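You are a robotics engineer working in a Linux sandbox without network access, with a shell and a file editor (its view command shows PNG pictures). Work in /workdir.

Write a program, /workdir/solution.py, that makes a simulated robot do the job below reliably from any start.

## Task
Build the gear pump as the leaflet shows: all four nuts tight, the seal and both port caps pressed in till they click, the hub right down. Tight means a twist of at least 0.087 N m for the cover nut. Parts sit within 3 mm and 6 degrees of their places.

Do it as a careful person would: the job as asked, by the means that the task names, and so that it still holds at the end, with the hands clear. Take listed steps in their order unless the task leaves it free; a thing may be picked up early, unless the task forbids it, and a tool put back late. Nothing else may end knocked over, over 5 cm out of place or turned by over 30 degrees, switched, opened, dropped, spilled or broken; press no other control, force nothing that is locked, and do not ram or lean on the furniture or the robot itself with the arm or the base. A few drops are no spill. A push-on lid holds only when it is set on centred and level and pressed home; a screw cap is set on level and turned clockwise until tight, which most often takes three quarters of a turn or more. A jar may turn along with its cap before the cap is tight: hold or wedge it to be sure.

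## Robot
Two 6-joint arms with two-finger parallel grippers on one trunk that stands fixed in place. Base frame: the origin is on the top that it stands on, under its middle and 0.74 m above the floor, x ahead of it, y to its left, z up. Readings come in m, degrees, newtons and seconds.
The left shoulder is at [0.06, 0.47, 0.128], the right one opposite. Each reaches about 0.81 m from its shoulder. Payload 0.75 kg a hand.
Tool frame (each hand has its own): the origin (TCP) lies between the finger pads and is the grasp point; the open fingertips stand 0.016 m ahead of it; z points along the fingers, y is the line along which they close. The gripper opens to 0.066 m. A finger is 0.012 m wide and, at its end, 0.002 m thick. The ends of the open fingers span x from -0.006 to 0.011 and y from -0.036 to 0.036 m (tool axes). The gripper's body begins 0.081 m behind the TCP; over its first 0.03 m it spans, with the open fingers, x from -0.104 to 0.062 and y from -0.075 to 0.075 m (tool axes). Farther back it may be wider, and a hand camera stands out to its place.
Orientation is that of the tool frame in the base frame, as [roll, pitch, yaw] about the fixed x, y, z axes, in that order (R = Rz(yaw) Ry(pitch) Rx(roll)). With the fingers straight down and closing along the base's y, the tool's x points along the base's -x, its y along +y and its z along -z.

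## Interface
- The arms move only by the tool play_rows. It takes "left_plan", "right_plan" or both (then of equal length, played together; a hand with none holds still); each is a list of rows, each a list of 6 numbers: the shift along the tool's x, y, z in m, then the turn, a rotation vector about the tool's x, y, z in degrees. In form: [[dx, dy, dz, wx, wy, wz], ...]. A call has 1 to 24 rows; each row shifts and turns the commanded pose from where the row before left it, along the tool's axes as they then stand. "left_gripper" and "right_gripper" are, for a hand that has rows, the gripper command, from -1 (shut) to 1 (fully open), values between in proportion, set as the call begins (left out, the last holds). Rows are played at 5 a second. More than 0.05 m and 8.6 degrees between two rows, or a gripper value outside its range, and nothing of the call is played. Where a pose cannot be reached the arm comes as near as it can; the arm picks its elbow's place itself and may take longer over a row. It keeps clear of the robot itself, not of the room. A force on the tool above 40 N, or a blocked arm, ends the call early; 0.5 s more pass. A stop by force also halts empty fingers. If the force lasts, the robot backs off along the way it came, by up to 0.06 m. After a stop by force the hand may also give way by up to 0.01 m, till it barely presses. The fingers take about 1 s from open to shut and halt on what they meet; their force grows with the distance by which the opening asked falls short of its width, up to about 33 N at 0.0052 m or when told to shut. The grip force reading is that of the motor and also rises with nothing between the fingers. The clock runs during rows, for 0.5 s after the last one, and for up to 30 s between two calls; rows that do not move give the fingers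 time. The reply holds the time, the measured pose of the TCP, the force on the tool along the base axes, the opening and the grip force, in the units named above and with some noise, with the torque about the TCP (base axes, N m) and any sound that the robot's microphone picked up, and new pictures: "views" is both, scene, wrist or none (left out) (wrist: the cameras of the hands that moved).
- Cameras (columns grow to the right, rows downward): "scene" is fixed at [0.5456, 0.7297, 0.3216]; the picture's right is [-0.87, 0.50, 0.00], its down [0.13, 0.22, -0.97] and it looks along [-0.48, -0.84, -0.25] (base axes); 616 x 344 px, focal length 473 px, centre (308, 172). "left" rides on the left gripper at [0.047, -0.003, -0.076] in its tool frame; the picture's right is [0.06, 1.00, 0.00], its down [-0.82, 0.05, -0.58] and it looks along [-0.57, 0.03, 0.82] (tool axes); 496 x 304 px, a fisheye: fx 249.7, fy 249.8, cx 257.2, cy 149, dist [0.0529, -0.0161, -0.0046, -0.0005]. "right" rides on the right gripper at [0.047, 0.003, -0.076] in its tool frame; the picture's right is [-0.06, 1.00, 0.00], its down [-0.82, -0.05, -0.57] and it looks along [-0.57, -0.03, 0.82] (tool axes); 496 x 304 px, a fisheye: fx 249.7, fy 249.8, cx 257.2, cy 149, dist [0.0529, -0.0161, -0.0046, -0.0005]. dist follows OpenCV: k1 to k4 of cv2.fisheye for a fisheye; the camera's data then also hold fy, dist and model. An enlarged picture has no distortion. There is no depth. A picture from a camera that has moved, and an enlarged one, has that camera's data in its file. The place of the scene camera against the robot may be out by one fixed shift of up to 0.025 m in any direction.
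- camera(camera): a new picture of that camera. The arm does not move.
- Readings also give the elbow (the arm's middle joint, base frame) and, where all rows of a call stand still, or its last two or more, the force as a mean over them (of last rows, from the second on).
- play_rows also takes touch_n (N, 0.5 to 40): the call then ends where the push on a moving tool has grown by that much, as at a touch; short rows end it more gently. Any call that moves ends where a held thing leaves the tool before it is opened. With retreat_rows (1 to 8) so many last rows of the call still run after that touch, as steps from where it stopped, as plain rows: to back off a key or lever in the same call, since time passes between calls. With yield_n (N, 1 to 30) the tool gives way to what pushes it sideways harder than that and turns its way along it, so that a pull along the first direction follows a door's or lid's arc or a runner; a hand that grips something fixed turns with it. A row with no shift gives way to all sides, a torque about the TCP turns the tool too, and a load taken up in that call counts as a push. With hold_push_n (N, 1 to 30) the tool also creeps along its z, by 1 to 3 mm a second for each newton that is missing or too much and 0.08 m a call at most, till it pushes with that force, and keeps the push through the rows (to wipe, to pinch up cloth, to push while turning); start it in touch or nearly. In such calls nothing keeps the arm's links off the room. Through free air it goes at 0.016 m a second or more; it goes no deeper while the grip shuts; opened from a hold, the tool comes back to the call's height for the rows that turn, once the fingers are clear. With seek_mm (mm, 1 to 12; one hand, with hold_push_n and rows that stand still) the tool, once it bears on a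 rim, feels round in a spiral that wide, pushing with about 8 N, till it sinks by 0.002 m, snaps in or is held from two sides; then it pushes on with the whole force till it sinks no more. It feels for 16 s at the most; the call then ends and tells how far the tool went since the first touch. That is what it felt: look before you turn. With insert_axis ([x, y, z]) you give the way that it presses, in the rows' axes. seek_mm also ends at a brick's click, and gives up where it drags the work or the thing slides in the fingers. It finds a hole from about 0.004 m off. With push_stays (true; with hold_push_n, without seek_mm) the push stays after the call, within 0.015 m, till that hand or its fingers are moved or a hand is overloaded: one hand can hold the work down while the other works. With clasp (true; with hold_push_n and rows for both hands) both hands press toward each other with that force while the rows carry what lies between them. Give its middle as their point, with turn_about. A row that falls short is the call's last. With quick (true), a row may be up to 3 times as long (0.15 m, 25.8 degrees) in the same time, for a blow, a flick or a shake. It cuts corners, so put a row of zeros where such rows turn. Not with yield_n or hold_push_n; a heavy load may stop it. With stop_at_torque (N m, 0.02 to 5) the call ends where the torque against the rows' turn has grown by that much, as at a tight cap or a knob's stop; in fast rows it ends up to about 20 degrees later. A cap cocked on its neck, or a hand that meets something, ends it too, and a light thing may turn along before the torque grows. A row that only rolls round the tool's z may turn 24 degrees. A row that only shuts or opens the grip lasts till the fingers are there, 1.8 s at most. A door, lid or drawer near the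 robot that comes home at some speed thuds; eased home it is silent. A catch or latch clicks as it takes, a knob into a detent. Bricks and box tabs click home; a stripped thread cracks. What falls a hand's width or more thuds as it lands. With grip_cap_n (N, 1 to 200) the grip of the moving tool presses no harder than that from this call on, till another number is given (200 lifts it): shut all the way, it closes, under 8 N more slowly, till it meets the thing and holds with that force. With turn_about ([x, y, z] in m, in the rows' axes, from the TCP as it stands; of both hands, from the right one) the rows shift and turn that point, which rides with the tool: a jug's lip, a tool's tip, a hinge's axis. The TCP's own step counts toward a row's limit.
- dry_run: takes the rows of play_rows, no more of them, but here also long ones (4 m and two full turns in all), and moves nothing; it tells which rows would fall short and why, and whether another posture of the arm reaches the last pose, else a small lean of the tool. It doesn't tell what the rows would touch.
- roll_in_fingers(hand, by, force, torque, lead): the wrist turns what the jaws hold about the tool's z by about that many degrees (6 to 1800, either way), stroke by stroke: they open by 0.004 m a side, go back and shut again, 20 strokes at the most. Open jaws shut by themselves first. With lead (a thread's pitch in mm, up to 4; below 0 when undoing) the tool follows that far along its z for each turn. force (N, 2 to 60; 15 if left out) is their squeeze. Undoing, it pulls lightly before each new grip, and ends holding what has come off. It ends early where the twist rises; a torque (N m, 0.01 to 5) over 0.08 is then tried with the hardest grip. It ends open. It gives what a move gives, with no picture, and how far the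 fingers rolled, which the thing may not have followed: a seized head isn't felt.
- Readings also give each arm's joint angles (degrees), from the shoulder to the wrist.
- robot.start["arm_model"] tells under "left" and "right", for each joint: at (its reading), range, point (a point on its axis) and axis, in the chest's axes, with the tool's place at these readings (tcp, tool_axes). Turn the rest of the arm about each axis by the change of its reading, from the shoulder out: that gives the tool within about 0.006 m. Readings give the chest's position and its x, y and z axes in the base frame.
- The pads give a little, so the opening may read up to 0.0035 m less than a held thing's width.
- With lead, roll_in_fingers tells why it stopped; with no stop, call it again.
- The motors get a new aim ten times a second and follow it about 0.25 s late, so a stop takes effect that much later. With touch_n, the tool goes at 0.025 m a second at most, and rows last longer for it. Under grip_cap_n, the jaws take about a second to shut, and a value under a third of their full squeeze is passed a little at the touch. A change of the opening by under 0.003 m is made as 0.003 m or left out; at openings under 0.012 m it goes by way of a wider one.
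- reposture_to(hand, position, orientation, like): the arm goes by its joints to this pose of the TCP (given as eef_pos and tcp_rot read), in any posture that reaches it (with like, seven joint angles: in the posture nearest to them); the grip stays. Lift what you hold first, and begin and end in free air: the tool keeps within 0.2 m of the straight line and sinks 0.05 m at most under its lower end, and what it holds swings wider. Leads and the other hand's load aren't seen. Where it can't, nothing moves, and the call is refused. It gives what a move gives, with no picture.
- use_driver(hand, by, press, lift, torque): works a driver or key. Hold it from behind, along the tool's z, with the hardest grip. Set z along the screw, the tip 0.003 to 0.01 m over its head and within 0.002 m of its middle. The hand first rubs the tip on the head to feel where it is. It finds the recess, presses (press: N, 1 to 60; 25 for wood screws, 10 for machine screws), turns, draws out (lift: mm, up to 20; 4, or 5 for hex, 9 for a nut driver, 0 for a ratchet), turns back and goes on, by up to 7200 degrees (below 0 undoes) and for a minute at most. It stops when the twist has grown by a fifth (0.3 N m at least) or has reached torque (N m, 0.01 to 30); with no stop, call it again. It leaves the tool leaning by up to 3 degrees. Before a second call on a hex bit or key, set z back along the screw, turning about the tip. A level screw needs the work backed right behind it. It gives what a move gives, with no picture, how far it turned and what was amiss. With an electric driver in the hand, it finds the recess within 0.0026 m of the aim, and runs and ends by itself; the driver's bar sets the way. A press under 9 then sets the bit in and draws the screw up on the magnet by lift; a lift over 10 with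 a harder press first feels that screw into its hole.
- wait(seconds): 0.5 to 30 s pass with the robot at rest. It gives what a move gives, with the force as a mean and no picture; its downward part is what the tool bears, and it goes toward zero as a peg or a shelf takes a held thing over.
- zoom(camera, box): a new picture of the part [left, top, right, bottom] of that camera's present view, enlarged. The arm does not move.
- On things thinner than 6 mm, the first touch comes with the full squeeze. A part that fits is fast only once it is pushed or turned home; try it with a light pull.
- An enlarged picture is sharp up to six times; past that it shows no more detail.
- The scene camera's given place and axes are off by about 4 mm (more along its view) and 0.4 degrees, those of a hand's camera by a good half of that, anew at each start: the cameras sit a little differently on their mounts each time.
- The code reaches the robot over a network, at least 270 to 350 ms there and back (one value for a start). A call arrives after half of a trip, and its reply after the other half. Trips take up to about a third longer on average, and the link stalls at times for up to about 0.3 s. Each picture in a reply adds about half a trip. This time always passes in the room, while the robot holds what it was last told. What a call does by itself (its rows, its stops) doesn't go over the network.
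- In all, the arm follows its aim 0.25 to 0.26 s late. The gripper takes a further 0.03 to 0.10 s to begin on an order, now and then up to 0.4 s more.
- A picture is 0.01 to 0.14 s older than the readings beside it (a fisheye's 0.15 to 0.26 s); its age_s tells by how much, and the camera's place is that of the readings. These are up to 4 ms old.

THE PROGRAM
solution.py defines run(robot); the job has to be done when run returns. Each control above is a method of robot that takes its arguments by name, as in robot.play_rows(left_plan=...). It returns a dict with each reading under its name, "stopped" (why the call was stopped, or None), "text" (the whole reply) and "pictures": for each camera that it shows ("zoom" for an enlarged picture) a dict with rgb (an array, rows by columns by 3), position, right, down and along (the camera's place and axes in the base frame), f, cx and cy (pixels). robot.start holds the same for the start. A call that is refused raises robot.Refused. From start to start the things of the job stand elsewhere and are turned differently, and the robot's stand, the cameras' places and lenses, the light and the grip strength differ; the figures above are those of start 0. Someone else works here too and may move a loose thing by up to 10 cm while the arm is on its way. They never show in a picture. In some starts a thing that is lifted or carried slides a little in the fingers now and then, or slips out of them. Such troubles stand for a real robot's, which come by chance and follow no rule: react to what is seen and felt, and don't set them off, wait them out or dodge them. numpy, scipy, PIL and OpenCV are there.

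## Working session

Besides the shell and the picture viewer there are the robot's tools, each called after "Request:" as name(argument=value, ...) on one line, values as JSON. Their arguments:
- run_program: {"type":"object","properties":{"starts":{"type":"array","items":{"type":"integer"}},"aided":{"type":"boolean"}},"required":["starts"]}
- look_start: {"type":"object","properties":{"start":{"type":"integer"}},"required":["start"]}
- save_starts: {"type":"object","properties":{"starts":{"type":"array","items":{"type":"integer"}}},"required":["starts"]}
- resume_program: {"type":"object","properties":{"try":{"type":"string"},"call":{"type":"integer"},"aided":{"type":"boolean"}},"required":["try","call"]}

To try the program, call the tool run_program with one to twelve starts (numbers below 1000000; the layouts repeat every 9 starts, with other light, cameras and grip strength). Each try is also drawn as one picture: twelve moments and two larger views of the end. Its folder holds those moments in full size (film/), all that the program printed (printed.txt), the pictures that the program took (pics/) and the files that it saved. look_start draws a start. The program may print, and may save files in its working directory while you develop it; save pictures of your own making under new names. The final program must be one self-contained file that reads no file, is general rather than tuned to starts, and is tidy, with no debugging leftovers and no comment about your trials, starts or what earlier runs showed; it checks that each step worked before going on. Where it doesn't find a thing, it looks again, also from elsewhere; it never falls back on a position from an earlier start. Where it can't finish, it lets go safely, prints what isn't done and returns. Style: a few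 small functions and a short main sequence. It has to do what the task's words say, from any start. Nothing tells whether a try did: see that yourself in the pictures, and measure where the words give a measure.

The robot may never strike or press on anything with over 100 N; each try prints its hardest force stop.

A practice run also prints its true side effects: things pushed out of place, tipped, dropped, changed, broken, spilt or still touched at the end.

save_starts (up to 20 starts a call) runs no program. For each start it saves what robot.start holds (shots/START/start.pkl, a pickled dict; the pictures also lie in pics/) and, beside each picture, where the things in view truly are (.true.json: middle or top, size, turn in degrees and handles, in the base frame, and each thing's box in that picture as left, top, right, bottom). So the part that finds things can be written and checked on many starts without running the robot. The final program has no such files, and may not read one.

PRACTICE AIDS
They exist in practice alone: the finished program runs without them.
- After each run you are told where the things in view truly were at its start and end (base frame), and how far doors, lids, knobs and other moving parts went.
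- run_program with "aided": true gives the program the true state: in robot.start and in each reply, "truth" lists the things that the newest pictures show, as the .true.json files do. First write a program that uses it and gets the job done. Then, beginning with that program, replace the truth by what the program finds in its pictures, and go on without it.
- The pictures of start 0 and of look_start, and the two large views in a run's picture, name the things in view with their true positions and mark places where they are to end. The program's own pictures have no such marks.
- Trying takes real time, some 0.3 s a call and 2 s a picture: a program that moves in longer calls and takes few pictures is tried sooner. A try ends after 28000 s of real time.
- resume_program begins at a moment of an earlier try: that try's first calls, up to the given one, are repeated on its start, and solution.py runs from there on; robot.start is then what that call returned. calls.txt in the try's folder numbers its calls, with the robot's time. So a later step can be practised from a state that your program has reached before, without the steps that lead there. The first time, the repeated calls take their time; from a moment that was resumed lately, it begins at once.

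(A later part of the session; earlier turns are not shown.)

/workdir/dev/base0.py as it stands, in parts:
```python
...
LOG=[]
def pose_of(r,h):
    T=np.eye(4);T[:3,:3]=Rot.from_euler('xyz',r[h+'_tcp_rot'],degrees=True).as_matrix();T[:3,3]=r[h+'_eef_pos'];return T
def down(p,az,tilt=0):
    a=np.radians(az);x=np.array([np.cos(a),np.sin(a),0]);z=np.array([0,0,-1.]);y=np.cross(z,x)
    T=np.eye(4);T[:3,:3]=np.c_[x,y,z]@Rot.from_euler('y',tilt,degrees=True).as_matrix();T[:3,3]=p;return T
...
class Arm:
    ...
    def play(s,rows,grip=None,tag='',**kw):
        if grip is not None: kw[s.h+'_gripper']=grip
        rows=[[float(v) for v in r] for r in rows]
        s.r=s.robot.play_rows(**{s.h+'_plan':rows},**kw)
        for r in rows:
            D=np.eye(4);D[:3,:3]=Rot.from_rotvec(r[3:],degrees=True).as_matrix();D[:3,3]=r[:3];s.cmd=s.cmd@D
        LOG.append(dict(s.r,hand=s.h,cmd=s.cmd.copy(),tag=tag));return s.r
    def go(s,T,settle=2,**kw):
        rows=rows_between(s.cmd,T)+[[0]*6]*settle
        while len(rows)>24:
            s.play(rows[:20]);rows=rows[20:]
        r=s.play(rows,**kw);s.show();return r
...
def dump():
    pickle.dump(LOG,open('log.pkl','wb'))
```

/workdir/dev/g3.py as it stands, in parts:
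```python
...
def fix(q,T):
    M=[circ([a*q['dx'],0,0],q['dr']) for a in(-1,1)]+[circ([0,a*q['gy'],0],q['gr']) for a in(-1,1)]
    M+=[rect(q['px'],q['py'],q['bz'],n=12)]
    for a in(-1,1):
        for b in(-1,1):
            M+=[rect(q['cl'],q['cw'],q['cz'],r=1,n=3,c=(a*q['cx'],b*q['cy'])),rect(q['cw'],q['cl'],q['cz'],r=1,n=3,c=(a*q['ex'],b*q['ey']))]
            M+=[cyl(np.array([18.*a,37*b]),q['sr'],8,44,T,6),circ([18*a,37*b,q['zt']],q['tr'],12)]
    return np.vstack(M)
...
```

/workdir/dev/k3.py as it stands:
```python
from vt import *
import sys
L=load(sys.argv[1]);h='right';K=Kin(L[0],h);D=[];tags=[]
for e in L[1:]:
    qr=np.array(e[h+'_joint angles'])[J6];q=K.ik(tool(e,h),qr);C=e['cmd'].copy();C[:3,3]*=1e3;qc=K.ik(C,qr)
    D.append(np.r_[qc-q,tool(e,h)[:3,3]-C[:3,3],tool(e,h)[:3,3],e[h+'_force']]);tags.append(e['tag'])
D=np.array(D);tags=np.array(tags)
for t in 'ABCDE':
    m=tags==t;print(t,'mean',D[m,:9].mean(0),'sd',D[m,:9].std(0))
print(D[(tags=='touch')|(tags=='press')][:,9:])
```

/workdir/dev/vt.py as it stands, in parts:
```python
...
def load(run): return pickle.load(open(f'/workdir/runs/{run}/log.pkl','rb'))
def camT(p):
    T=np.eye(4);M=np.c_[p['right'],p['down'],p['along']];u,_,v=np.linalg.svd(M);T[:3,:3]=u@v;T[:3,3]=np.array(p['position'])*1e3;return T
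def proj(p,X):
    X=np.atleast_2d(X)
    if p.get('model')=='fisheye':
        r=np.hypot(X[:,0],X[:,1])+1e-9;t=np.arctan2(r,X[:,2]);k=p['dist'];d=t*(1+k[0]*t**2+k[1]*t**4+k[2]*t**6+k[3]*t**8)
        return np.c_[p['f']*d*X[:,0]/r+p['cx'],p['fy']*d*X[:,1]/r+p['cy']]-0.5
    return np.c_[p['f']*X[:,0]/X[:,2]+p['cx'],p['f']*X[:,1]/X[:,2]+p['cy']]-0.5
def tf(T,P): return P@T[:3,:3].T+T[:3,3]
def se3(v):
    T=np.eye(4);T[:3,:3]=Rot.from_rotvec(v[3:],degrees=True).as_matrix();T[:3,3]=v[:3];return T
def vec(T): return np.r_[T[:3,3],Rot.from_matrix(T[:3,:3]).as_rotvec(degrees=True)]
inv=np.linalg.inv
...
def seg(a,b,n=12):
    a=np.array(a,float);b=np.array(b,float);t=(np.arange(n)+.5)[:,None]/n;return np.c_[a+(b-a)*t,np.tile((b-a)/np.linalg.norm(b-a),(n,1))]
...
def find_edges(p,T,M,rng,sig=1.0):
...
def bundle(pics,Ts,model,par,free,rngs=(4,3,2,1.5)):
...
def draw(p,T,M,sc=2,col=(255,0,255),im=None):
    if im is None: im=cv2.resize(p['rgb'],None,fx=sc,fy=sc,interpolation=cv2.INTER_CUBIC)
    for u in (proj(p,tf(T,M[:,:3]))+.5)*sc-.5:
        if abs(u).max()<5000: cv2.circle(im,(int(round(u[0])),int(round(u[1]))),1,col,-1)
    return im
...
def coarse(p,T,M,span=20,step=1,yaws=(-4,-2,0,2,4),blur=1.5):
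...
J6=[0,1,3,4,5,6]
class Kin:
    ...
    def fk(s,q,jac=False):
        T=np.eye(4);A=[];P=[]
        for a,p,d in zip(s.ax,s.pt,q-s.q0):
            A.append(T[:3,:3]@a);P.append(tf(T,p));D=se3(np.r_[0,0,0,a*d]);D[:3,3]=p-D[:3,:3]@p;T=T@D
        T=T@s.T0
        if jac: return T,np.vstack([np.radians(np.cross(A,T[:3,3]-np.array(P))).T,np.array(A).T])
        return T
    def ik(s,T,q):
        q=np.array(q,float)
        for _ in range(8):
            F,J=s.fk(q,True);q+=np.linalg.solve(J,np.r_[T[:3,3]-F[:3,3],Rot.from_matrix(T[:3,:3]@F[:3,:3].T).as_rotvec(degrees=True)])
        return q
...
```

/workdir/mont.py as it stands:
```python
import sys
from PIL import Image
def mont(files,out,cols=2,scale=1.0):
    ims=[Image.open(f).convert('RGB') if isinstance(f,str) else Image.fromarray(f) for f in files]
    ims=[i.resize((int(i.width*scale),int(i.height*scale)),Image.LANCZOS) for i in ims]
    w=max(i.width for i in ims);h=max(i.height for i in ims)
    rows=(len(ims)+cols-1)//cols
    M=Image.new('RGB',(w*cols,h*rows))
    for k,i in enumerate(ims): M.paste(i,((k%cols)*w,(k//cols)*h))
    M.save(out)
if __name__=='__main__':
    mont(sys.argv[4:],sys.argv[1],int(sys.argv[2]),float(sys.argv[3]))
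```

Request:
run_program(starts=[11,12])

```text
start 11: the program ran to its end; ended at 204 s after 71 calls; force stops 0; side effects: none; picture: runs/008_start11/film.png
truly, at the start (base frame, m): drive gear middle [0.069, -0.275, 0.045], turned 90.0 degrees; idler gear middle [0.069, -0.21, 0.027], turned 90.0 degrees; wear plate middle [0.17, -0.299, 0.018], turned 90.0 degrees; wear plate middle [0.164, -0.168, 0.018], turned 85.0 degrees; thick washer middle [0.123, 0.171, 0.018], turned 90.0 degrees; thick washer middle [0.123, 0.217, 0.018], turned 90.0 degrees; thick washer middle [0.123, 0.263, 0.018], turned 90.0 degrees; thick washer middle [0.123, 0.309, 0.018], turned 90.0 degrees; gear case middle [0.267, -0.21, 0.01], turned 97.0 degrees; front cover middle [-0.014, 0.212, 0.01], turned 118.0 degrees; coupling hub middle [0.074, 0.294, 0.011], turned 80.0 degrees; cover nut middle [0.177, 0.192, 0.013], turned 92.0 degrees; cover nut middle [0.157, 0.235, 0.013], turned 83.0 degrees; cover nut middle [0.171, 0.281, 0.013], turned 104.0 degrees; cover nut middle [0.182, 0.308, 0.013], turned 89.0 degrees; shaft seal middle [0.069, -0.146, 0.02], turned 90.0 degrees
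truly, at the end (base frame, m): idler gear middle [0.069, -0.21, 0.027], turned 90.0 degrees; wear plate middle [0.17, -0.299, 0.018], turned 90.0 degrees; wear plate middle [0.164, -0.168, 0.018], turned 85.0 degrees; thick washer middle [0.123, 0.171, 0.018], turned 90.0 degrees; thick washer middle [0.123, 0.217, 0.018], turned 90.0 degrees; thick washer middle [0.123, 0.263, 0.018], turned 90.0 degrees; thick washer middle [0.123, 0.309, 0.018], turned 90.0 degrees; gear case middle [0.267, -0.21, 0.01], turned 97.0 degrees; front cover middle [-0.014, 0.212, 0.01], turned 118.0 degrees; coupling hub middle [0.074, 0.294, 0.011], turned 80.0 degrees; cover nut middle [0.177, 0.192, 0.013], turned 92.0 degrees; cover nut middle [0.157, 0.235, 0.013], turned 83.0 degrees; cover nut middle [0.171, 0.281, 0.013], turned 104.0 degrees; cover nut middle [0.182, 0.308, 0.013], turned 89.0 degrees; shaft seal middle [0.069, -0.146, 0.02], turned 90.0 degrees; port cap middle [0.245, -0.01, 0.018], turned 90.0 degrees
.7, -0.7, 67.3, -17.1] w 0.0 
right t 182.3 cmd [210.   0.  28.] err [ 5.8 -1.9 -1.6] [-0.  -0.6 -0.8] F [0.0, 1.1, 1.7] q [71.8, 34.0, 0.0, 79.1, -0.7, 66.8, -17.1] w 0.0 
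right t 183.5 cmd [210.   0.  26.] err [ 5.6 -2.1 -1.5] [-0.1 -0.6 -0.8] F [0.8, 0.4, 2.5] q [71.9, 34.2, 0.0, 79.1, -0.7, 66.7, -17.1] w 0.0 
right t 184.8 cmd [210.   0.  24.] err [ 5.4 -2.6 -2.2] [-0.2 -0.6 -0.7] F [1.4, 2.2, 1.8] q [71.9, 34.3, 0.0, 79.5, -0.7, 66.3, -17.2] w 0.0 
right t 186.0 cmd [210.   0.  22.] err [ 5.5 -2.4 -0.7] [-0.1 -0.6 -0.7] F [0.2, 1.1, 2.3] q [71.9, 34.3, 0.0, 79.5, -0.7, 66.2, -17.2] w 0.0 
right t 187.2 cmd [210.   0.  20.] err [ 5.3 -2.1 -1.1] [-0.1 -0.6 -0.7] F [0.6, 1.0, 1.0] q [71.9, 34.5, 0.0, 79.6, -0.7, 65.9, -17.2] w 0.0 
right t 188.4 cmd [210.   0.  18.] err [ 5.6 -2.  -0.6] [-0.1 -0.6 -0.6] F [0.5, 1.4, 2.1] q [71.9, 34.7, 0.0, 79.7, -0.7, 65.6, -17.2] w 0.0 
right t 189.6 cmd [210.   0.  16.] err [ 5.5 -2.  -1.1] [-0.1 -0.6 -0.6] F [-0.3, 2.1, 3.0] q [71.9, 34.9, 0.0, 79.8, -0.7, 65.3, -17.3] w 0.0 
right t 190.9 cmd [210.   0.  14.] err [ 5.3 -2.   0.6] [-0.1 -0.6 -0.6] F [-0.7, 0.1, 5.4] q [71.9, 34.9, 0.0, 79.8, -0.7, 65.2, -17.3] w 0.0 
right t 192.3 cmd [209.2  -2.6   8.5] err [5.2 1.  4.7] [ 0.7 -1.  -0.3] F [-0.9, -3.3, 8.0] q [72.1, 35.0, 0.0, 80.1, -0.8, 64.8, -17.3] w 0.0 
right t 193.7 cmd [208.3  -5.3   3.1] err [ 6.1  3.7 10. ] [ 1.5 -1.2 -0.3] F [-0.2, 0.3, 13.6] q [72.0, 35.0, 0.0, 80.0, -0.8, 64.8, -17.3] w 0.0 
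right t 195.1 cmd [207.4  -8.1  -2.3] err [ 7.   6.4 15.4] [ 2.2 -1.4 -0.3] F [-0.7, -1.4, 17.3] q [72.0, 35.0, 0.0, 80.1, -0.8, 64.8, -17.3] w 0.0 
right t 196.5 cmd [206.5 -10.9  -7.7] err [ 7.9  9.2 20.8] [ 3.  -1.6 -0.4] F [0.6, 3.5, 21.5] q [72.0, 35.0, 0.0, 80.1, -0.7, 64.8, -17.4] w 0.0 
right t 198.0 cmd [205.6 -13.7 -12.9] err [ 8.8 12.  26. ] [ 3.7 -1.8 -0.4] F [-0.5, -0.3, 23.7] q [72.0, 35.0, 0.0, 80.1, -0.7, 64.8, -17.4] w 0.0 
right t 199.4 cmd [206.5 -10.9  -7.7] err [ 7.9  9.2 20.8] [ 3.  -1.7 -0.4] F [0.5, 4.8, 20.3] q [72.0, 35.0, 0.0, 80.1, -0.7, 64.8, -17.4] w 0.0 
right t 200.8 cmd [208.3  -5.3   3.1] err [ 6.1  3.6 10. ] [ 1.5 -1.2 -0.4] F [1.2, 5.2, 14.9] q [72.0, 34.9, 0.0, 80.1, -0.7, 64.7, -17.3] w 0.0 
right t 202.2 cmd [210.  -0.  14.] err [ 4.5 -1.7 -0.9] [-0.  -0.7 -0.4] F [0.5, 2.4, 4.5] q [72.0, 34.9, 0.0, 80.1, -0.8, 64.7, -17.3] w 0.0 
right t 204.0 cmd [210.  -0.  80.] err [  2.5  -7.5 -16.8] [-2.2  0.  -0.4] F [-0.1, -0.8, -2.6] q [72.1, 31.6, 0.0, 75.7, -0.7, 74.8, -17.4] w 0.0

start 12: the program ran to its end; ended at 199 s after 64 calls; force stops 0; side effects: none; picture: runs/008_start12/film.png
truly, at the start (base frame, m): drive gear middle [0.069, -0.275, 0.045], turned 90.0 degrees; idler gear middle [0.069, -0.21, 0.027], turned 90.0 degrees; dowel pin middle [0.02, -0.242, 0.028], turned 90.0 degrees; wear plate middle [0.17, -0.299, 0.018], turned 90.0 degrees; dowel pin middle [0.02, -0.178, 0.028], turned 90.0 degrees; wear plate middle [0.157, -0.184, 0.017], turned 89.0 degrees; thick washer middle [0.123, 0.171, 0.018], turned 90.0 degrees; thick washer middle [0.123, 0.217, 0.018], turned 90.0 degrees; thick washer middle [0.123, 0.263, 0.018], turned 90.0 degrees; thick washer middle [0.123, 0.309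, 0.018], turned 90.0 degrees; gear case middle [0.248, -0.118, 0.01], turned 99.0 degrees; front cover middle [-0.039, 0.118, 0.01], turned 65.0 degrees; coupling hub middle [0.081, 0.215, 0.011], turned 98.0 degrees; cover nut middle [0.157, 0.167, 0.013], turned 80.0 degrees; cover nut middle [0.166, 0.232, 0.013], turned -20.0 degrees; cover nut middle [0.171, 0.247, 0.013], turned -34.0 degrees
truly, at the end (base frame, m): drive gear middle [0.069, -0.275, 0.045], turned 90.0 degrees; idler gear middle [0.069, -0.21, 0.027], turned 90.0 degrees; dowel pin middle [0.02, -0.242, 0.028], turned 90.0 degrees; wear plate middle [0.17, -0.299, 0.018], turned 90.0 degrees; dowel pin middle [0.02, -0.178, 0.028], turned 90.0 degrees; wear plate middle [0.157, -0.184, 0.017], turned 89.0 degrees; thick washer middle [0.123, 0.171, 0.018], turned 90.0 degrees; thick washer middle [0.123, 0.217, 0.018], turned 90.0 degrees; thick washer middle [0.123, 0.263, 0.018], turned 90.0 degrees; thick washer middle [0.123, 0.309, 0.018], turned 90.0 degrees; gear case middle [0.248, -0.118, 0.01], turned 99.0 degrees; front cover middle [-0.039, 0.118, 0.01], turned 65.0 degrees; coupling hub middle [0.081, 0.215, 0.011], turned 98.0 degrees; cover nut middle [0.157, 0.167, 0.013], turned 80.0 degrees; cover nut middle [0.166, 0.232, 0.013], turned -20.0 degrees; cover nut middle [0.171, 0.247, 0.013], turned -34.0 degrees
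right t 3.7 cmd [ 200. -250.  200.] err [ 0.5 -3.5 -2.8] [-1.1 -0.4 -0.9] F [-0.7, -3.8, -1.7] q [57.7, -18.3, 0.0, 114.9, -0.9, 84.1, -31.3] w 0.066 
right t 6.8 cmd [210. -30. 100.] err [ 3.1 -5.7 -5.6] [-1.  -0.5  0.1] F [-2.0, -7.6, -0.8] q [70.9, 23.8, 0.0, 82.6, -0.9, 74.5, -18.9] w 0.0 
right t 8.4 cmd [210.   0.  80.] err [ 4.5 -6.6 -6.1] [-1.1 -0.5  0. ] F [-2.6, -8.9, -1.3] q [71.9, 30.5, 0.0, 75.5, -0.9, 74.9, -17.9] w 0.0 
right t 183.8 cmd [210.  -0.  30.] err [ 7.2 -4.8  1.7] [-0.1 -0.5 -0.7] F [-0.5, -0.5, 9.1] q [71.5, 33.2, 0.0, 79.4, -0.6, 67.4, -17.6] w 0.0 
right t 185.1 cmd [210.  -0.  28.] err [ 7.2 -4.7  3.6] [-0.1 -0.6 -0.7] F [-1.2, -2.4, 11.8] q [71.6, 33.2, 0.0, 79.4, -0.6, 67.4, -17.6] w 0.0 
right t 186.6 cmd [209.2  -2.5  22.5] err [ 7.9 -2.2  9.1] [ 0.7 -0.8 -0.7] F [0.2, 0.3, 14.0] q [71.6, 33.1, 0.0, 79.5, -0.6, 67.2, -17.6] w 0.0 
right t 188.0 cmd [208.4  -5.1  17. ] err [ 8.7  0.4 14.5] [ 1.5 -1.1 -0.7] F [-1.5, -4.4, 17.2] q [71.6, 33.1, 0.0, 79.5, -0.6, 67.2, -17.6] w 0.0 
right t 189.5 cmd [207.6  -7.7  11.5] err [ 9.4  3.  20. ] [ 2.1 -1.5 -0.5] F [-1.4, -5.6, 19.8] q [71.7, 33.1, 0.0, 79.5, -0.8, 67.2, -17.6] w 0.0 
right t 191.0 cmd [206.7 -10.4   6.1] err [10.3  5.8 25.3] [ 2.9 -1.8 -0.4] F [0.4, -1.4, 27.4] q [71.7, 33.1, 0.0, 79.5, -0.9, 67.2, -17.6] w 0.0 
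right t 192.4 cmd [205.8 -13.1   0.8] err [11.1  8.5 30.5] [ 3.6 -2.  -0.4] F [-1.6, -3.3, 29.2] q [71.7, 33.1, 0.0, 79.5, -0.9, 67.2, -17.6] w 0.0 
right t 194.0 cmd [206.7 -10.4   6.1] err [10.2  5.8 25.3] [ 2.9 -1.8 -0.4] F [-1.3, -2.6, 25.3] q [71.7, 33.1, 0.0, 79.5, -0.9, 67.2, -17.6] w 0.0 
right t 195.4 cmd [208.4  -5.1  17. ] err [ 8.6  0.4 14.5] [ 1.4 -1.4 -0.4] F [0.3, 0.5, 18.7] q [71.7, 33.1, 0.0, 79.5, -0.9, 67.2, -17.5] w 0.0 
right t 196.9 cmd [210.  -0.  28.] err [ 7.1 -4.8  3.6] [-0.1 -0.9 -0.4] F [0.0, -2.8, 10.3] q [71.7, 33.1, 0.0, 79.5, -1.0, 67.3, -17.5] w 0.0 
right t 198.6 cmd [210.   0.  80.] err [  5.7  -9.3 -18.7] [-2.4 -0.2 -0.5] F [0.3, 0.4, -3.6] q [71.7, 31.6, 0.0, 76.1, -1.0, 74.5, -17.5] w 0.0
```

```bash
cd /workdir/dev; for r in $(ls ../runs | tail -2); do python3 k3.py $r; done
```

```text
A mean [ 0.38 -0.42  0.26  0.93 -0.19 -0.63  6.19 -1.73 -2.23] sd [0.12 0.2  0.2  0.15 0.1  0.21 0.78 0.71 0.91]
B mean [ 0.39 -0.26 -0.01  0.97  0.08 -0.61  6.34 -2.06 -2.27] sd [0.08 0.11 0.2  0.11 0.18 0.14 0.57 0.34 0.75]
C mean [  0.01  -0.77  -0.76   1.11   0.55  -0.35   2.86  -3.55 -10.42] sd [0.12 0.07 0.15 0.06 0.23 0.11 0.81 1.03 0.74]
D mean [  0.07  -0.63  -0.95   1.01   0.54  -0.4    2.81  -4.39 -10.15] sd [0.07 0.11 0.27 0.1  0.22 0.15 0.58 0.97 1.73]
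E mean [ 0.59 -0.65 -0.53  0.73  0.4  -0.57  6.58 -4.05 -8.26] sd [0.07 0.15 0.14 0.12 0.14 0.13 0.59 0.62 1.51]
[[215.8  -1.9  26.4   0.    1.1   1.7]
 [215.6  -2.1  24.5   0.8   0.4   2.5]
 [215.4  -2.6  21.8   1.4   2.2   1.8]
 [215.5  -2.4  21.3   0.2   1.1   2.3]
 [215.3  -2.1  18.9   0.6   1.    1. ]
 [215.6  -2.   17.4   0.5   1.4   2.1]
 [215.5  -2.   14.9  -0.3   2.1   3. ]
 [215.3  -2.   14.6  -0.7   0.1   5.4]
 [214.4  -1.6  13.2  -0.9  -3.3   8. ]
 [214.4  -1.6  13.1  -0.2   0.3  13.6]
 [214.4  -1.7  13.1  -0.7  -1.4  17.3]
 [214.4  -1.7  13.1   0.6   3.5  21.5]
 [214.4  -1.7  13.1  -0.5  -0.3  23.7]
 [214.4  -1.7  13.1   0.5   4.8  20.3]
 [214.4  -1.7  13.1   1.2   5.2  14.9]
 [214.5  -1.7  13.1   0.5   2.4   4.5]]
A mean [ 0.41 -0.28  0.12  0.92 -0.15 -0.62  6.26 -2.21 -1.77] sd [0.1  0.12 0.2  0.12 0.16 0.11 0.67 0.38 0.5 ]
B mean [ 0.47 -0.15 -0.11  0.87  0.12 -0.62  6.51 -2.38 -1.8 ] sd [0.08 0.09 0.16 0.09 0.12 0.13 0.41 0.42 0.47]
C mean [  0.1   -0.69  -0.84   1.01   0.5   -0.2    3.15  -4.17 -10.14] sd [0.09 0.14 0.22 0.08 0.22 0.09 0.74 0.91 0.5 ]
D mean [ 0.23 -0.53 -1.    0.88  0.55 -0.25  3.6  -4.77 -9.5 ] sd [0.09 0.09 0.15 0.07 0.2  0.12 0.65 0.55 0.94]
E mean [ 0.66 -0.5  -0.71  0.68  0.42 -0.45  6.82 -4.83 -7.85] sd [0.07 0.27 0.13 0.1  0.17 0.14 0.52 0.27 2.14]
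[[217.2  -4.7  31.6  -1.2  -2.4  11.8]
 [217.1  -4.7  31.6   0.2   0.3  14. ]
 [217.1  -4.7  31.5  -1.5  -4.4  17.2]
 [217.   -4.7  31.5  -1.4  -5.6  19.8]
 [217.   -4.6  31.4   0.4  -1.4  27.4]
 [216.9  -4.6  31.3  -1.6  -3.3  29.2]
 [216.9  -4.6  31.4  -1.3  -2.6  25.3]
 [217.   -4.7  31.5   0.3   0.5  18.7]
 [217.1  -4.8  31.6   0.   -2.8  10.3]]
```

```bash
cd /workdir
cat > dev/t6.py <<'E'
def zat(arm,P,half,tag):
    T=pose_of(arm.r,arm.h);v=T[:3,:3].T@(np.array(P)-T[:3,3])-[0.047,0,-0.076]
    s=1 if arm.h=='left' else -1
    v=np.array([[0.06*s,1,0],[-.82,.05*s,-.575],[-.57,.03*s,.82]])@v
    th=np.arctan2(np.hypot(v[0],v[1]),v[2]);u=250*th*v[:2]/np.hypot(v[0],v[1])+[257,149]
    u=np.clip(u,[half,20],[496-half,284]);hv=min(half,u[1],304-u[1])
    arm.zoom([int(u[0]-half),int(u[1]-hv),int(u[0]+half),int(u[1]+hv)],tag)
    LOG[-1]['truth']=arm.last_truth
def run(robot):
    LOG.append(robot.start)
    z0=robot.zoom
    def sz(n,b):
        r=robot.zoom(camera='scene',box=b);LOG.append(dict(r,tag=n,hand='scene'))
    def zoom(s,box,tag=''):
        r=robot.zoom(camera=s.h,box=box);s.last_truth=r.get('truth');LOG.append(dict(s.r,pictures=r['pictures'],hand=s.h,cmd=s.cmd.copy(),tag=tag,box=box))
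    Arm.zoom=zoom
    try:
      for h,s in(('right',-1),('left',1)):
        A=Arm(robot,h);az=90*s
        A.go(down([0.25,0.3*s,0.20],az))
        A.go(down([0.28,0.33,0.06] if s>0 else [0.27,-0.31,0.06],az))
        for g in(1,0.3,-0.4,-1):
            A.play([[0]*6]*4,grip=g);A.zoom([137,20,377,260],'finger')
        A.go(down([0.25,0.3*s,0.16],az),grip=1)
        c=np.array([0.122,0.023,0.135])
        for a in(0,45,-45):
            A.go(down(c+[0,0.01*s,0],az+a));zat(A,[.122,.023,.03],110,'fix')
        if s<0:
            A.go(down(c+[0,-0.03,0],az));sz('hand',[200,20,440,220])
            A.go(down([0.25,-0.0,0.12],az));zat(A,[.25,.015,.02],100,'caps')
            A.go(down([0.25,-0.0,0.07],az));zat(A,[.25,.015,.02],100,'caps')
            A.go(down([0.25,-0.14,0.09],az));zat(A,[.265,-.132,.02],100,'case')
            A.go(down([0.17,-0.25,0.16],az));zat(A,[.17,-.235,.02],140,'ptray')
            A.go(down([0.05,-0.22,0.16],az));zat(A,[.05,-.21,.02],130,'gtray')
            A.go(down([0.06,-0.2,0.12],az-40));zat(A,[.05,-.21,.02],130,'gtray')
            A.go(down([0.06,-0.31,0.12],az));zat(A,[.05,-.21,.02],130,'gtray')
        else:
            A.go(down([0.145,0.25,0.13],az));zat(A,[.145,.24,.01],130,'ntray')
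            A.go(down([0.145,0.23,0.07],az));zat(A,[.145,.22,.01],110,'ntray')
            A.go(down([0.06,0.15,0.08],az));zat(A,[.063,.146,.02],100,'cover')
            A.go(down([0.055,0.271,0.05],az));zat(A,[.055,.271,.015],55,'hub')
            A.go(down([0.055,0.24,0.07],az));zat(A,[.055,.271,.015],55,'hub')
        A.go(down([0.25,0.3*s,0.25],az))
    finally:
        dump()
E
cat dev/base0.py dev/t6.py > solution.py; (sleep 25; top -b -n 2 -d 3 | head -15 > /tmp/top.txt) > /dev/null 2>&1 &
```

```text
(no output)
```

Request:
run_program(starts=[0], aided=true)

```text
start 0: the program ran to its end; ended at 100 s after 62 calls; force stops 0; side effects: none; picture: runs/009_start0/film.png
truly, at the start (base frame, m): drive gear middle [0.069, -0.275, 0.045], turned 90.0 degrees; idler gear middle [0.069, -0.21, 0.027], turned 90.0 degrees; dowel pin middle [0.02, -0.242, 0.028], turned 90.0 degrees; wear plate middle [0.17, -0.299, 0.018], turned 90.0 degrees; dowel pin middle [0.02, -0.178, 0.028], turned 90.0 degrees; wear plate middle [0.175, -0.166, 0.018], turned 93.0 degrees; thick washer middle [0.123, 0.171, 0.018], turned 90.0 degrees; thick washer middle [0.123, 0.217, 0.018], turned 90.0 degrees; thick washer middle [0.123, 0.263, 0.018], turned 90.0 degrees; thick washer middle [0.123, 0.309, 0.018], turned 90.0 degrees; gear case middle [0.265, -0.132, 0.01], turned 88.0 degrees; front cover middle [0.063, 0.146, 0.01], turned 99.0 degrees; coupling hub middle [0.055, 0.271, 0.011], turned 113.0 degrees; cover nut middle [0.158, 0.177, 0.013], turned 84.0 degrees; cover nut middle [0.18, 0.223, 0.013], turned 81.0 degrees; cover nut middle [0.155, 0.273, 0.013], turned 91.0 degrees
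truly, at the end (base frame, m): drive gear middle [0.069, -0.275, 0.045], turned 90.0 degrees; idler gear middle [0.069, -0.21, 0.027], turned 90.0 degrees; dowel pin middle [0.02, -0.242, 0.028], turned 90.0 degrees; wear plate middle [0.17, -0.299, 0.018], turned 90.0 degrees; dowel pin middle [0.02, -0.178, 0.028], turned 90.0 degrees; wear plate middle [0.175, -0.166, 0.018], turned 93.0 degrees; thick washer middle [0.123, 0.171, 0.018], turned 90.0 degrees; thick washer middle [0.123, 0.217, 0.018], turned 90.0 degrees; thick washer middle [0.123, 0.263, 0.018], turned 90.0 degrees; thick washer middle [0.123, 0.309, 0.018], turned 90.0 degrees; gear case middle [0.265, -0.132, 0.01], turned 88.0 degrees; front cover middle [0.063, 0.146, 0.01], turned 99.0 degrees; coupling hub middle [0.055, 0.271, 0.011], turned 113.0 degrees; cover nut middle [0.158, 0.177, 0.013], turned 84.0 degrees; cover nut middle [0.18, 0.223, 0.013], turned 81.0 degrees; cover nut middle [0.155, 0.273, 0.013], turned 91.0 degrees
.3] w 0.066 
right t 42.2 cmd [ 170. -250.  160.] err [ 3.9  0.1 -2. ] [-0.7 -0.7  0.2] F [2.9, 3.8, 1.6] q [63.4, -19.1, 0.0, 123.2, -1.0, 76.2, -26.6] w 0.066 
right t 45.0 cmd [  50. -220.  160.] err [ 2.6 -5.  -6.7] [-1.1 -1.   0.1] F [0.6, -3.7, -0.9] q [92.6, -18.8, 0.0, 123.9, -1.0, 76.1, 2.6] w 0.066 
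right t 47.9 cmd [  60. -200.  120.] err [ 1.8 -1.1 -3.2] [-0.8 -1.1  0.5] F [-0.3, -1.6, 0.7] q [90.4, -12.1, 0.0, 125.2, -1.1, 67.8, 40.3] w 0.066 
right t 50.9 cmd [  60. -310.  120.] err [ 2.9  0.1 -2.7] [-0.6 -1.  -0.1] F [-1.2, 4.4, 0.5] q [90.2, -35.1, 0.0, 142.7, -1.0, 73.0, 0.5] w 0.066 
right t 54.1 cmd [ 250. -300.  250.] err [-0.4 -0.6 -3.3] [-0.9 -0.1 -0.1] F [-3.5, -2.5, -3.0] q [42.4, -19.4, 0.0, 106.5, -0.8, 93.5, -47.5] w 0.066 
left t 57.9 cmd [250. 300. 200.] err [ 2.8 -0.2 -0.1] [ 0.  -0.2  0.5] F [3.1, -2.6, 1.8] q [41.5, -19.1, 0.0, 115.0, -0.2, 83.9, -48.0] w 0.066 
left t 60.1 cmd [280. 330.  60.] err [ 2.5 -1.8  3.8] [-0.4 -0.6  0.1] F [1.0, -0.3, 2.4] q [32.5, -8.6, 0.0, 133.1, 0.0, 54.8, -57.5] w 0.066 
left t 71.8 cmd [250. 300. 160.] err [-0.5  2.9 -4.6] [ 0.8  0.7 -0.1] F [-0.9, 0.2, -2.5] q [41.5, -17.5, 0.0, 122.4, -0.2, 76.2, -48.6] w 0.066 
left t 75.0 cmd [122.  33. 135.] err [ 2.6  3.1 -3.4] [ 0.9 -0.5 -0. ] F [-0.6, 7.6, -1.9] q [81.8, 17.8, 0.0, 84.5, -0.7, 78.5, -8.1] w 0.066 
left t 78.1 cmd [122.  33. 135.] err [ 2.9  2.4 -3.6] [ 0.8 -0.6 -0.3] F [-0.7, 6.4, -0.5] q [81.8, 18.0, 0.0, 84.4, -0.7, 78.5, 36.6] w 0.066 
left t 82.5 cmd [122.  33. 135.] err [ 3.4  2.3 -4.2] [ 1.  -0.7  0.9] F [-0.8, 4.2, -0.8] q [81.8, 18.1, 0.0, 84.3, -0.9, 78.6, -52.1] w 0.066 
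left t 85.8 cmd [145. 250. 130.] err [ 0.7 -1.8 -0.8] [ 0.4 -0.6 -0.4] F [1.4, -4.4, 1.2] q [69.5, -19.5, 0.0, 129.3, -0.7, 70.4, -20.7] w 0.066 
left t 88.2 cmd [145. 230.  70.] err [ 4.  -1.3  2.4] [-0.1 -0.7  0.2] F [1.0, -0.9, 2.8] q [70.3, -10.6, 0.0, 133.2, -0.8, 57.1, -19.2] w 0.066 
left t 90.7 cmd [ 60. 150.  80.] err [ 3.8  3.8 -2.9] [ 0.8 -0.8  0.1] F [-0.1, 4.6, -0.7] q [89.8, 0.0, 0.0, 120.2, -0.9, 60.5, 0.3] w 0.066 
left t 93.5 cmd [ 55. 271.  50.] err [ 3.6 -1.5 -0.6] [ 0.4 -0.8  0.2] F [1.9, -4.5, 0.0] q [91.2, -18.0, 0.0, 145.5, -1.0, 53.0, 1.9] w 0.066 
left t 95.7 cmd [ 55. 240.  70.] err [ 2.2  3.4 -2.5] [ 0.6 -0.8  0.2] F [0.1, 3.1, 0.5] q [91.4, -15.2, 0.0, 138.8, -1.0, 57.1, 2.1] w 0.066 
left t 99.4 cmd [250. 300. 250.] err [-3.3  0.9 -2.1] [ 0.5 -0.1  0.2] F [-3.1, 2.1, -2.9] q [42.5, -20.0, 0.0, 106.7, -0.5, 93.6, -47.4] w 0.066
```

```bash
cat /tmp/top.txt; cd /workdir/dev; python3 - <<'E'
from vt import *
L=load('009_start0')
z=[(i,e['tag'],e['pictures']['zoom']) for i,e in enumerate(L) if 'zoom' in e.get('pictures',{})]
print([(i,t) for i,t,p in z])
seen={}
for e in L:
    for t in e.get('truth') or []: seen[(t['name'],tuple(t['centre']))]=t
for k,t in seen.items():
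    if not any(n in k[0] for n in('washer','nut','plate','dowel')): print(t)
mont([p['rgb'] for i,t,p in z if t in('finger',)][:4]+[p['rgb'] for i,t,p in z if t in('hand','cover','hub')],'../pics/a.png',4,.8)
E
```

```text
top - 03:07:41 up 25 min,  0 users,  load average: 0.02, 0.08, 0.08
Tasks: 84 total, 1 running, 83 sleep, 0 d-sleep, 0 stopped, 0 zombie
%Cpu(s):  0.0 us,  2.4 sy,  0.0 ni, 95.1 id,  0.0 wa,  0.0 hi,  0.0 si,  2.4 st 
MiB Mem :   3984.7 total,   3713.7 free,    309.8 used,    167.2 buff/cache     
MiB Swap:      0.0 total,      0.0 free,      0.0 used.   3674.9 avail Mem 

  PID USER      PR  NI    VIRT    RES    SHR S  %CPU  %MEM     TIME+ COMMAND
  440 root      20   0   21040  15308   5552 S   5.0   0.4   0:02.65 python3.13
    1 root      10 -10   65848  13540   9984 S   0.0   0.3   0:04.71 process_a+
    2 root      20   0       0      0      0 S   0.0   0.0   0:00.00 kthreadd
    3 root      20   0       0      0      0 S   0.0   0.0   0:00.00 pool_work+
    4 root       0 -20       0      0      0 I   0.0   0.0   0:00.00 kworker/R+
    5 root       0 -20       0      0      0 I   0.0   0.0   0:00.00 kworker/R+
    6 root       0 -20       0      0      0 I   0.0   0.0   0:00.00 kworker/R+
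    7 root       0 -20       0      0      0 I   0.0   0.0   0:00.00 kworker/R+
[(4, 'finger'), (6, 'finger'), (8, 'finger'), (10, 'finger'), (13, 'fix'), (15, 'fix'), (17, 'fix'), (19, 'hand'), (21, 'caps'), (23, 'caps'), (25, 'case'), (27, 'ptray'), (29, 'gtray'), (31, 'gtray'), (33, 'gtray'), (38, 'finger'), (40, 'finger'), (42, 'finger'), (44, 'finger'), (47, 'fix'), (49, 'fix'), (51, 'fix'), (53, 'ntray'), (55, 'ntray'), (57, 'cover'), (59, 'hub'), (61, 'hub')]
{'name': 'drive gear', 'centre': [0.069, -0.275, 0.045], 'size': [0.03, 0.03, 0.081], 'yaw': 90.0, 'tilt': 0, 'foot_top_z': [0.004, 0.085]}
{'name': 'idler gear', 'centre': [0.069, -0.21, 0.027], 'size': [0.03, 0.03, 0.046], 'yaw': 90.0, 'tilt': 0, 'foot_top_z': [0.004, 0.05]}
{'name': 'gear case', 'centre': [0.265, -0.132, 0.01], 'size': [0.094, 0.056, 0.02], 'yaw': 88.0, 'tilt': 0, 'foot_top_z': [0.0, 0.02]}
{'name': 'front cover', 'centre': [0.063, 0.146, 0.01], 'size': [0.094, 0.056, 0.02], 'yaw': 99.0, 'tilt': 0, 'foot_top_z': [0.0, 0.02]}
{'name': 'coupling hub', 'centre': [0.055, 0.271, 0.011], 'size': [0.03, 0.03, 0.022], 'yaw': 113.0, 'tilt': 0, 'foot_top_z': [0.0, 0.022]}
```

View /workdir/pics/a.png

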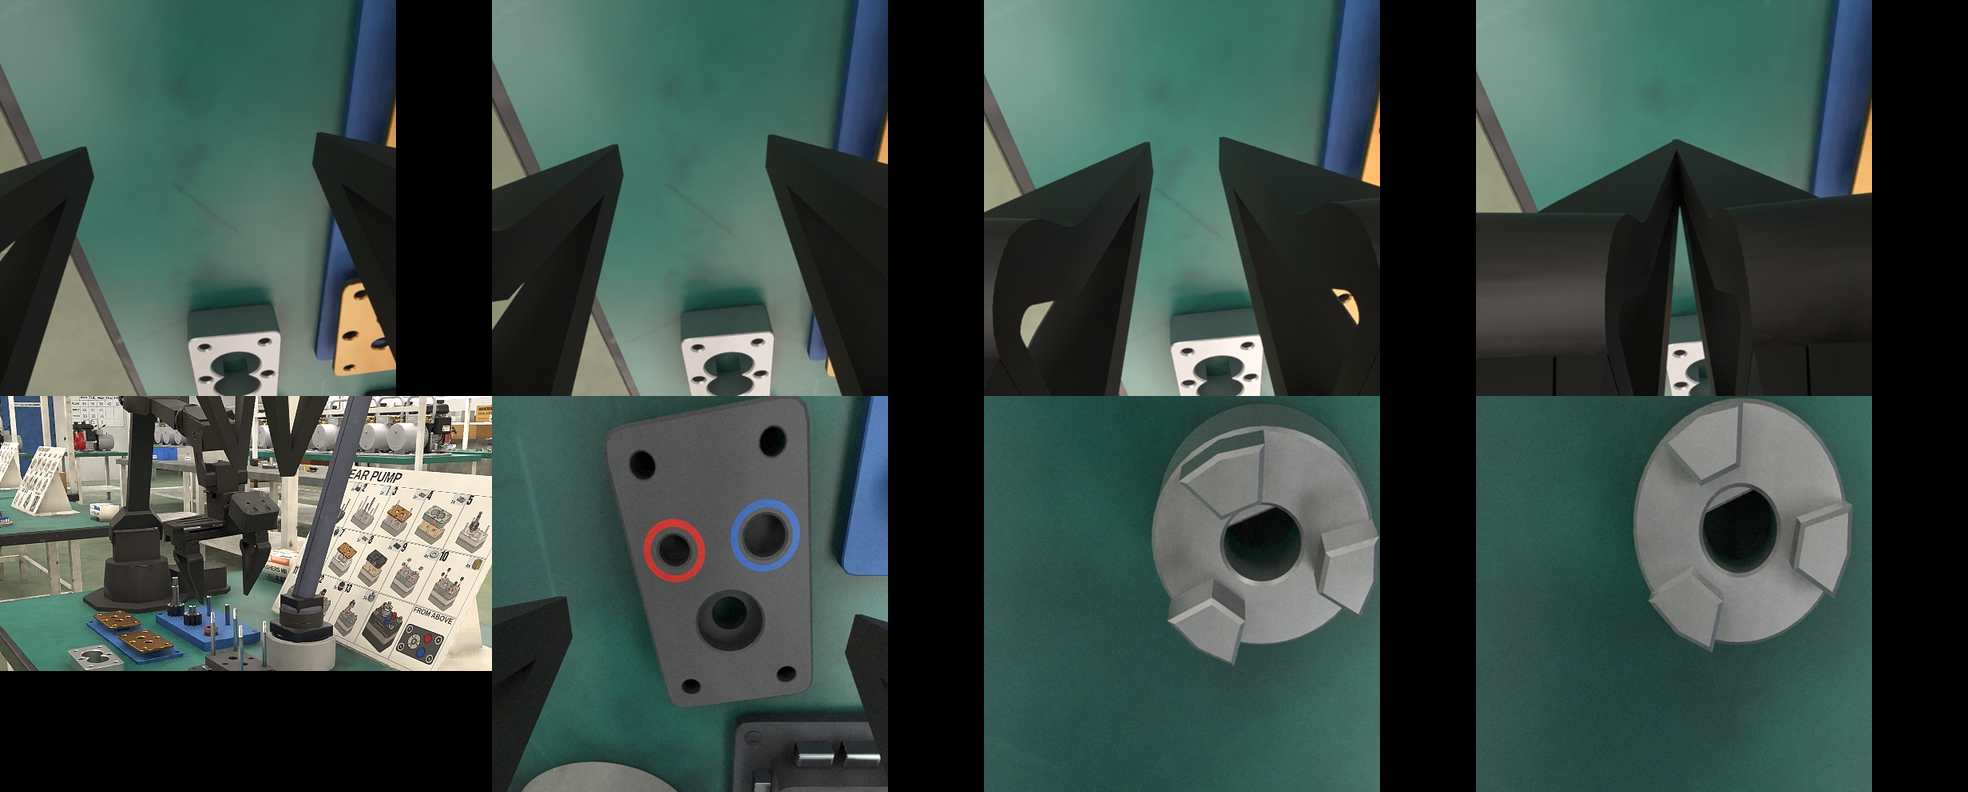

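```bash
cd /workdir/dev; cat > c1.py <<'E'
from vt import *
import io,contextlib
exec(open('g3.py').read().split("def fix")[1].split("q=dict(q0")[0].join(["def fix",""]))
A,q=pickle.load(open('/tmp/Ts2.pkl','rb'))
L=load('006_start0');E=[e for e in L if 'zoom' in e.get('pictures',{})]
L9=load('009_start0')
for e in L9:
    if e.get('tag')=='fix':
        p=e['pictures']['zoom'];T0=inv(camT(p))@se3([123,23,24,0,0,0]);sc,T=coarse(p,T0,fix(q,T0),span=12,blur=3)
        with contextlib.redirect_stdout(io.StringIO()): (T,),_=bundle([p],[T],fix,q,[],(10,8,6,4,3,2))
        E.append(e);A.append(T)
out={}
for h in('right','left'):
    K=Kin(L[0],h);X=inv(K.T0)@camT(L[0]['pictures'][h]);print(h,'X',vec(X))
    ob=[(K.ik(camT(e['pictures']['zoom'])@inv(X),np.array(e[h+'_joint angles'])[J6]),T) for e,T in zip(E,A) if e['hand']==h]
    def f(x):
        W=se3([x[12],x[13],x[14],0,0,x[15]]);r=[]
        for qq,T in ob:
            r.append(vec(inv(W)@K.fk(qq+x[:6])@X@se3(x[6:12])@T)*[1,1,1,3,3,3]/.3)
        return np.r_[np.concatenate(r),x[:6]/3,x[6:9]/2.3,x[9:12]/.25,(x[12:15]-[123,23,26])/[1,1,3],x[15]/.2]
    s=least_squares(f,np.r_[np.zeros(12),123,23,26,0]);print(s.x,'\n sd',np.sqrt(np.diag(inv(s.jac.T@s.jac))));r=s.fun[:6*len(ob)].reshape(-1,6)*.3/[1,1,1,3,3,3];print('rms',r.std(0),'max',abs(r).max(0))
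    Xc=X@se3(s.x[6:12]);print('cam in tool',Xc[:3,3]);out[h]=(s.x,X,Xc)
    Fs=[e for e in L9 if e.get('tag')=='finger' and e['hand']==h]
    def fing(q,w):
        M=[]
        for sg in(1,-1):
            y=w/2+q['y0'];z=q['zt']
            M+=[seg([q['xa']+1,sg*y,z],[q['xb']-1,sg*y,z],6),seg([q['xa']-q['k1']*2,sg*(y+q['k0']*2),z-2],[q['xa']-q['k1']*35,sg*(y+q['k0']*35),z-35],14),
                seg([q['xb']+q['k2']*1,sg*(y+q['t']+q['k3']*1),z-1],[q['xb']+q['k2']*30,sg*(y+q['t']+q['k3']*30),z-30],14),seg([q['xb'],sg*(y+.5),z],[q['xb'],sg*(y+q['t']-.3),z],2)]
        return np.vstack(M)
    fq=dict(y0=0,zt=16,xa=-5,xb=5,k0=.03,k1=.2,k2=.2,k3=.4,t=2);fr=list(fq)
    if h=='left': fq=dict(out['fq'])
    T=inv(Xc)
    # hand-picked start values
    if h=='right':
        pick=[(0,[(86,147),(94,176),(317,132),(312,163),(0,186),(5,394),(395,146)]),(2,[(1150-984,143),(1153-984,172),(1220-984,137),(1219-984,168),(0,207),(1116-984,394),(395,183)])]
        def g(x):
            q=dict(zip(fr,x));r=[]
            for i,uv in pick:
                p=Fs[i]['pictures']['zoom'];w=Fs[i][h+'_gripper_width']*1e3;uv=np.array(uv)/.8;y=w/2+q['y0'];z=q['zt']
                r.append((proj(p,tf(T,np.array([[q['xb'],-y,z],[q['xa'],-y,z],[q['xb'],y,z],[q['xa'],y,z]])))-uv[:4]).ravel())
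                M=fing(q,w)
                for k,(a,b) in((4,(20,33)),(5,(6,19))):
                    u=proj(p,tf(T,M[[36+a,36+b],:3]));d=(u[1]-u[0])/np.linalg.norm(u[1]-u[0]);r.append([d[0]*(uv[k]-u[0])[1]-d[1]*(uv[k]-u[0])[0]])
            return np.r_[np.concatenate(r),(x-list(fq.values()))*.3]
        fq=dict(zip(fr,least_squares(g,list(fq.values())).x));print({k:round(v,2) for k,v in fq.items()})
    for rng in(14,10,6,4,2,2):
        obs=[find_edges(e['pictures']['zoom'],T,fing(fq,e[h+'_gripper_width']*1e3),rng) for e in Fs[:3]]
        def g(x):
            q=dict(zip(fr,x[3:]))
            return np.r_[np.concatenate([(((proj(e['pictures']['zoom'],tf(T@se3(np.r_[0,x[1],0,0,0,0]),fing(q,e[h+'_gripper_width']*1e3)[:,:3]))-o[0])*o[1]).sum(1))[o[2]] for e,o in zip(Fs,obs)]),x[:3]*.01]
        s=least_squares(g,np.r_[0,0,0,list(fq.values())],loss='cauchy',f_scale=rng/4);fq=dict(zip(fr,s.x[3:]));T=T@se3([0,s.x[1],0,0,0,0])
    print('finger',np.median(abs(s.fun)),{k:round(float(v),3) for k,v in fq.items()},'cam',inv(T)[:3,3],[e[h+'_gripper_width'] for e in Fs]);out['fq']=fq
    out[h+'im']=[draw(e['pictures']['zoom'],T,fing(fq,e[h+'_gripper_width']*1e3),1) for e in Fs[::2]]
pickle.dump(out,open('/tmp/cal0.pkl','wb'))
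mont(out['rightim']+out['leftim'],'../pics/a.png',4)
E
python3 c1.py
```

```text
right X [ 45.75   2.75 -74.93 -26.86 -28.51  90.27]
[ -2.04  -0.03  -0.97   4.17   1.29   0.1   -1.93   1.23  -3.41   0.3    0.36   0.28 120.64  18.71  28.37  -0.62] 
 sd [0.11 0.14 0.31 0.07 0.3  0.28 0.38 0.56 0.79 0.07 0.15 0.21 0.91 0.59 2.14 0.14]
rms [0.31 0.11 0.22 0.05 0.04 0.03] max [0.96 0.3  0.48 0.13 0.13 0.09]
cam in tool [ 46.83   0.88 -78.42]
{'y0': np.float64(0.03), 'zt': np.float64(16.69), 'xa': np.float64(-2.68), 'xb': np.float64(6.91), 'k0': np.float64(0.07), 'k1': np.float64(0.17), 'k2': np.float64(-1.29), 'k3': np.float64(5.58), 't': np.float64(-6.72)}
finger 0.0 {'y0': 13.991, 'zt': -119.493, 'xa': -52.751, 'xb': -32452887.093, 'k0': 0.104, 'k1': 0.368, 'k2': 7.737, 'k3': -25.514, 't': -4506.647} cam [ 46.83   1.14 -78.42] [0.066, 0.043, 0.02, 0.0]
left X [ 46.54  -2.99 -75.34 -28.06 -26.45  83.67]
[ -0.54  -0.72   1.     0.62  -1.97  -3.88   0.24   0.71   3.05  -0.1   -0.19  -0.1  122.39  18.39  26.51   0.39] 
 sd [0.12 0.14 0.29 0.07 0.29 0.28 0.37 0.57 0.76 0.07 0.15 0.21 0.9  0.59 2.09 0.14]
rms [0.17 0.15 0.22 0.02 0.03 0.02] max [0.46 0.26 0.6  0.04 0.09 0.06]
cam in tool [ 44.22  -2.62 -73.25]
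finger 0.0 {'y0': 13.991, 'zt': -119.493, 'xa': -52.751, 'xb': -32452887.093, 'k0': 0.104, 'k1': 0.368, 'k2': 7.737, 'k3': -25.514, 't': -4506.647} cam [ 44.22  -2.62 -73.25] [0.066, 0.043, 0.02, 0.0]
```

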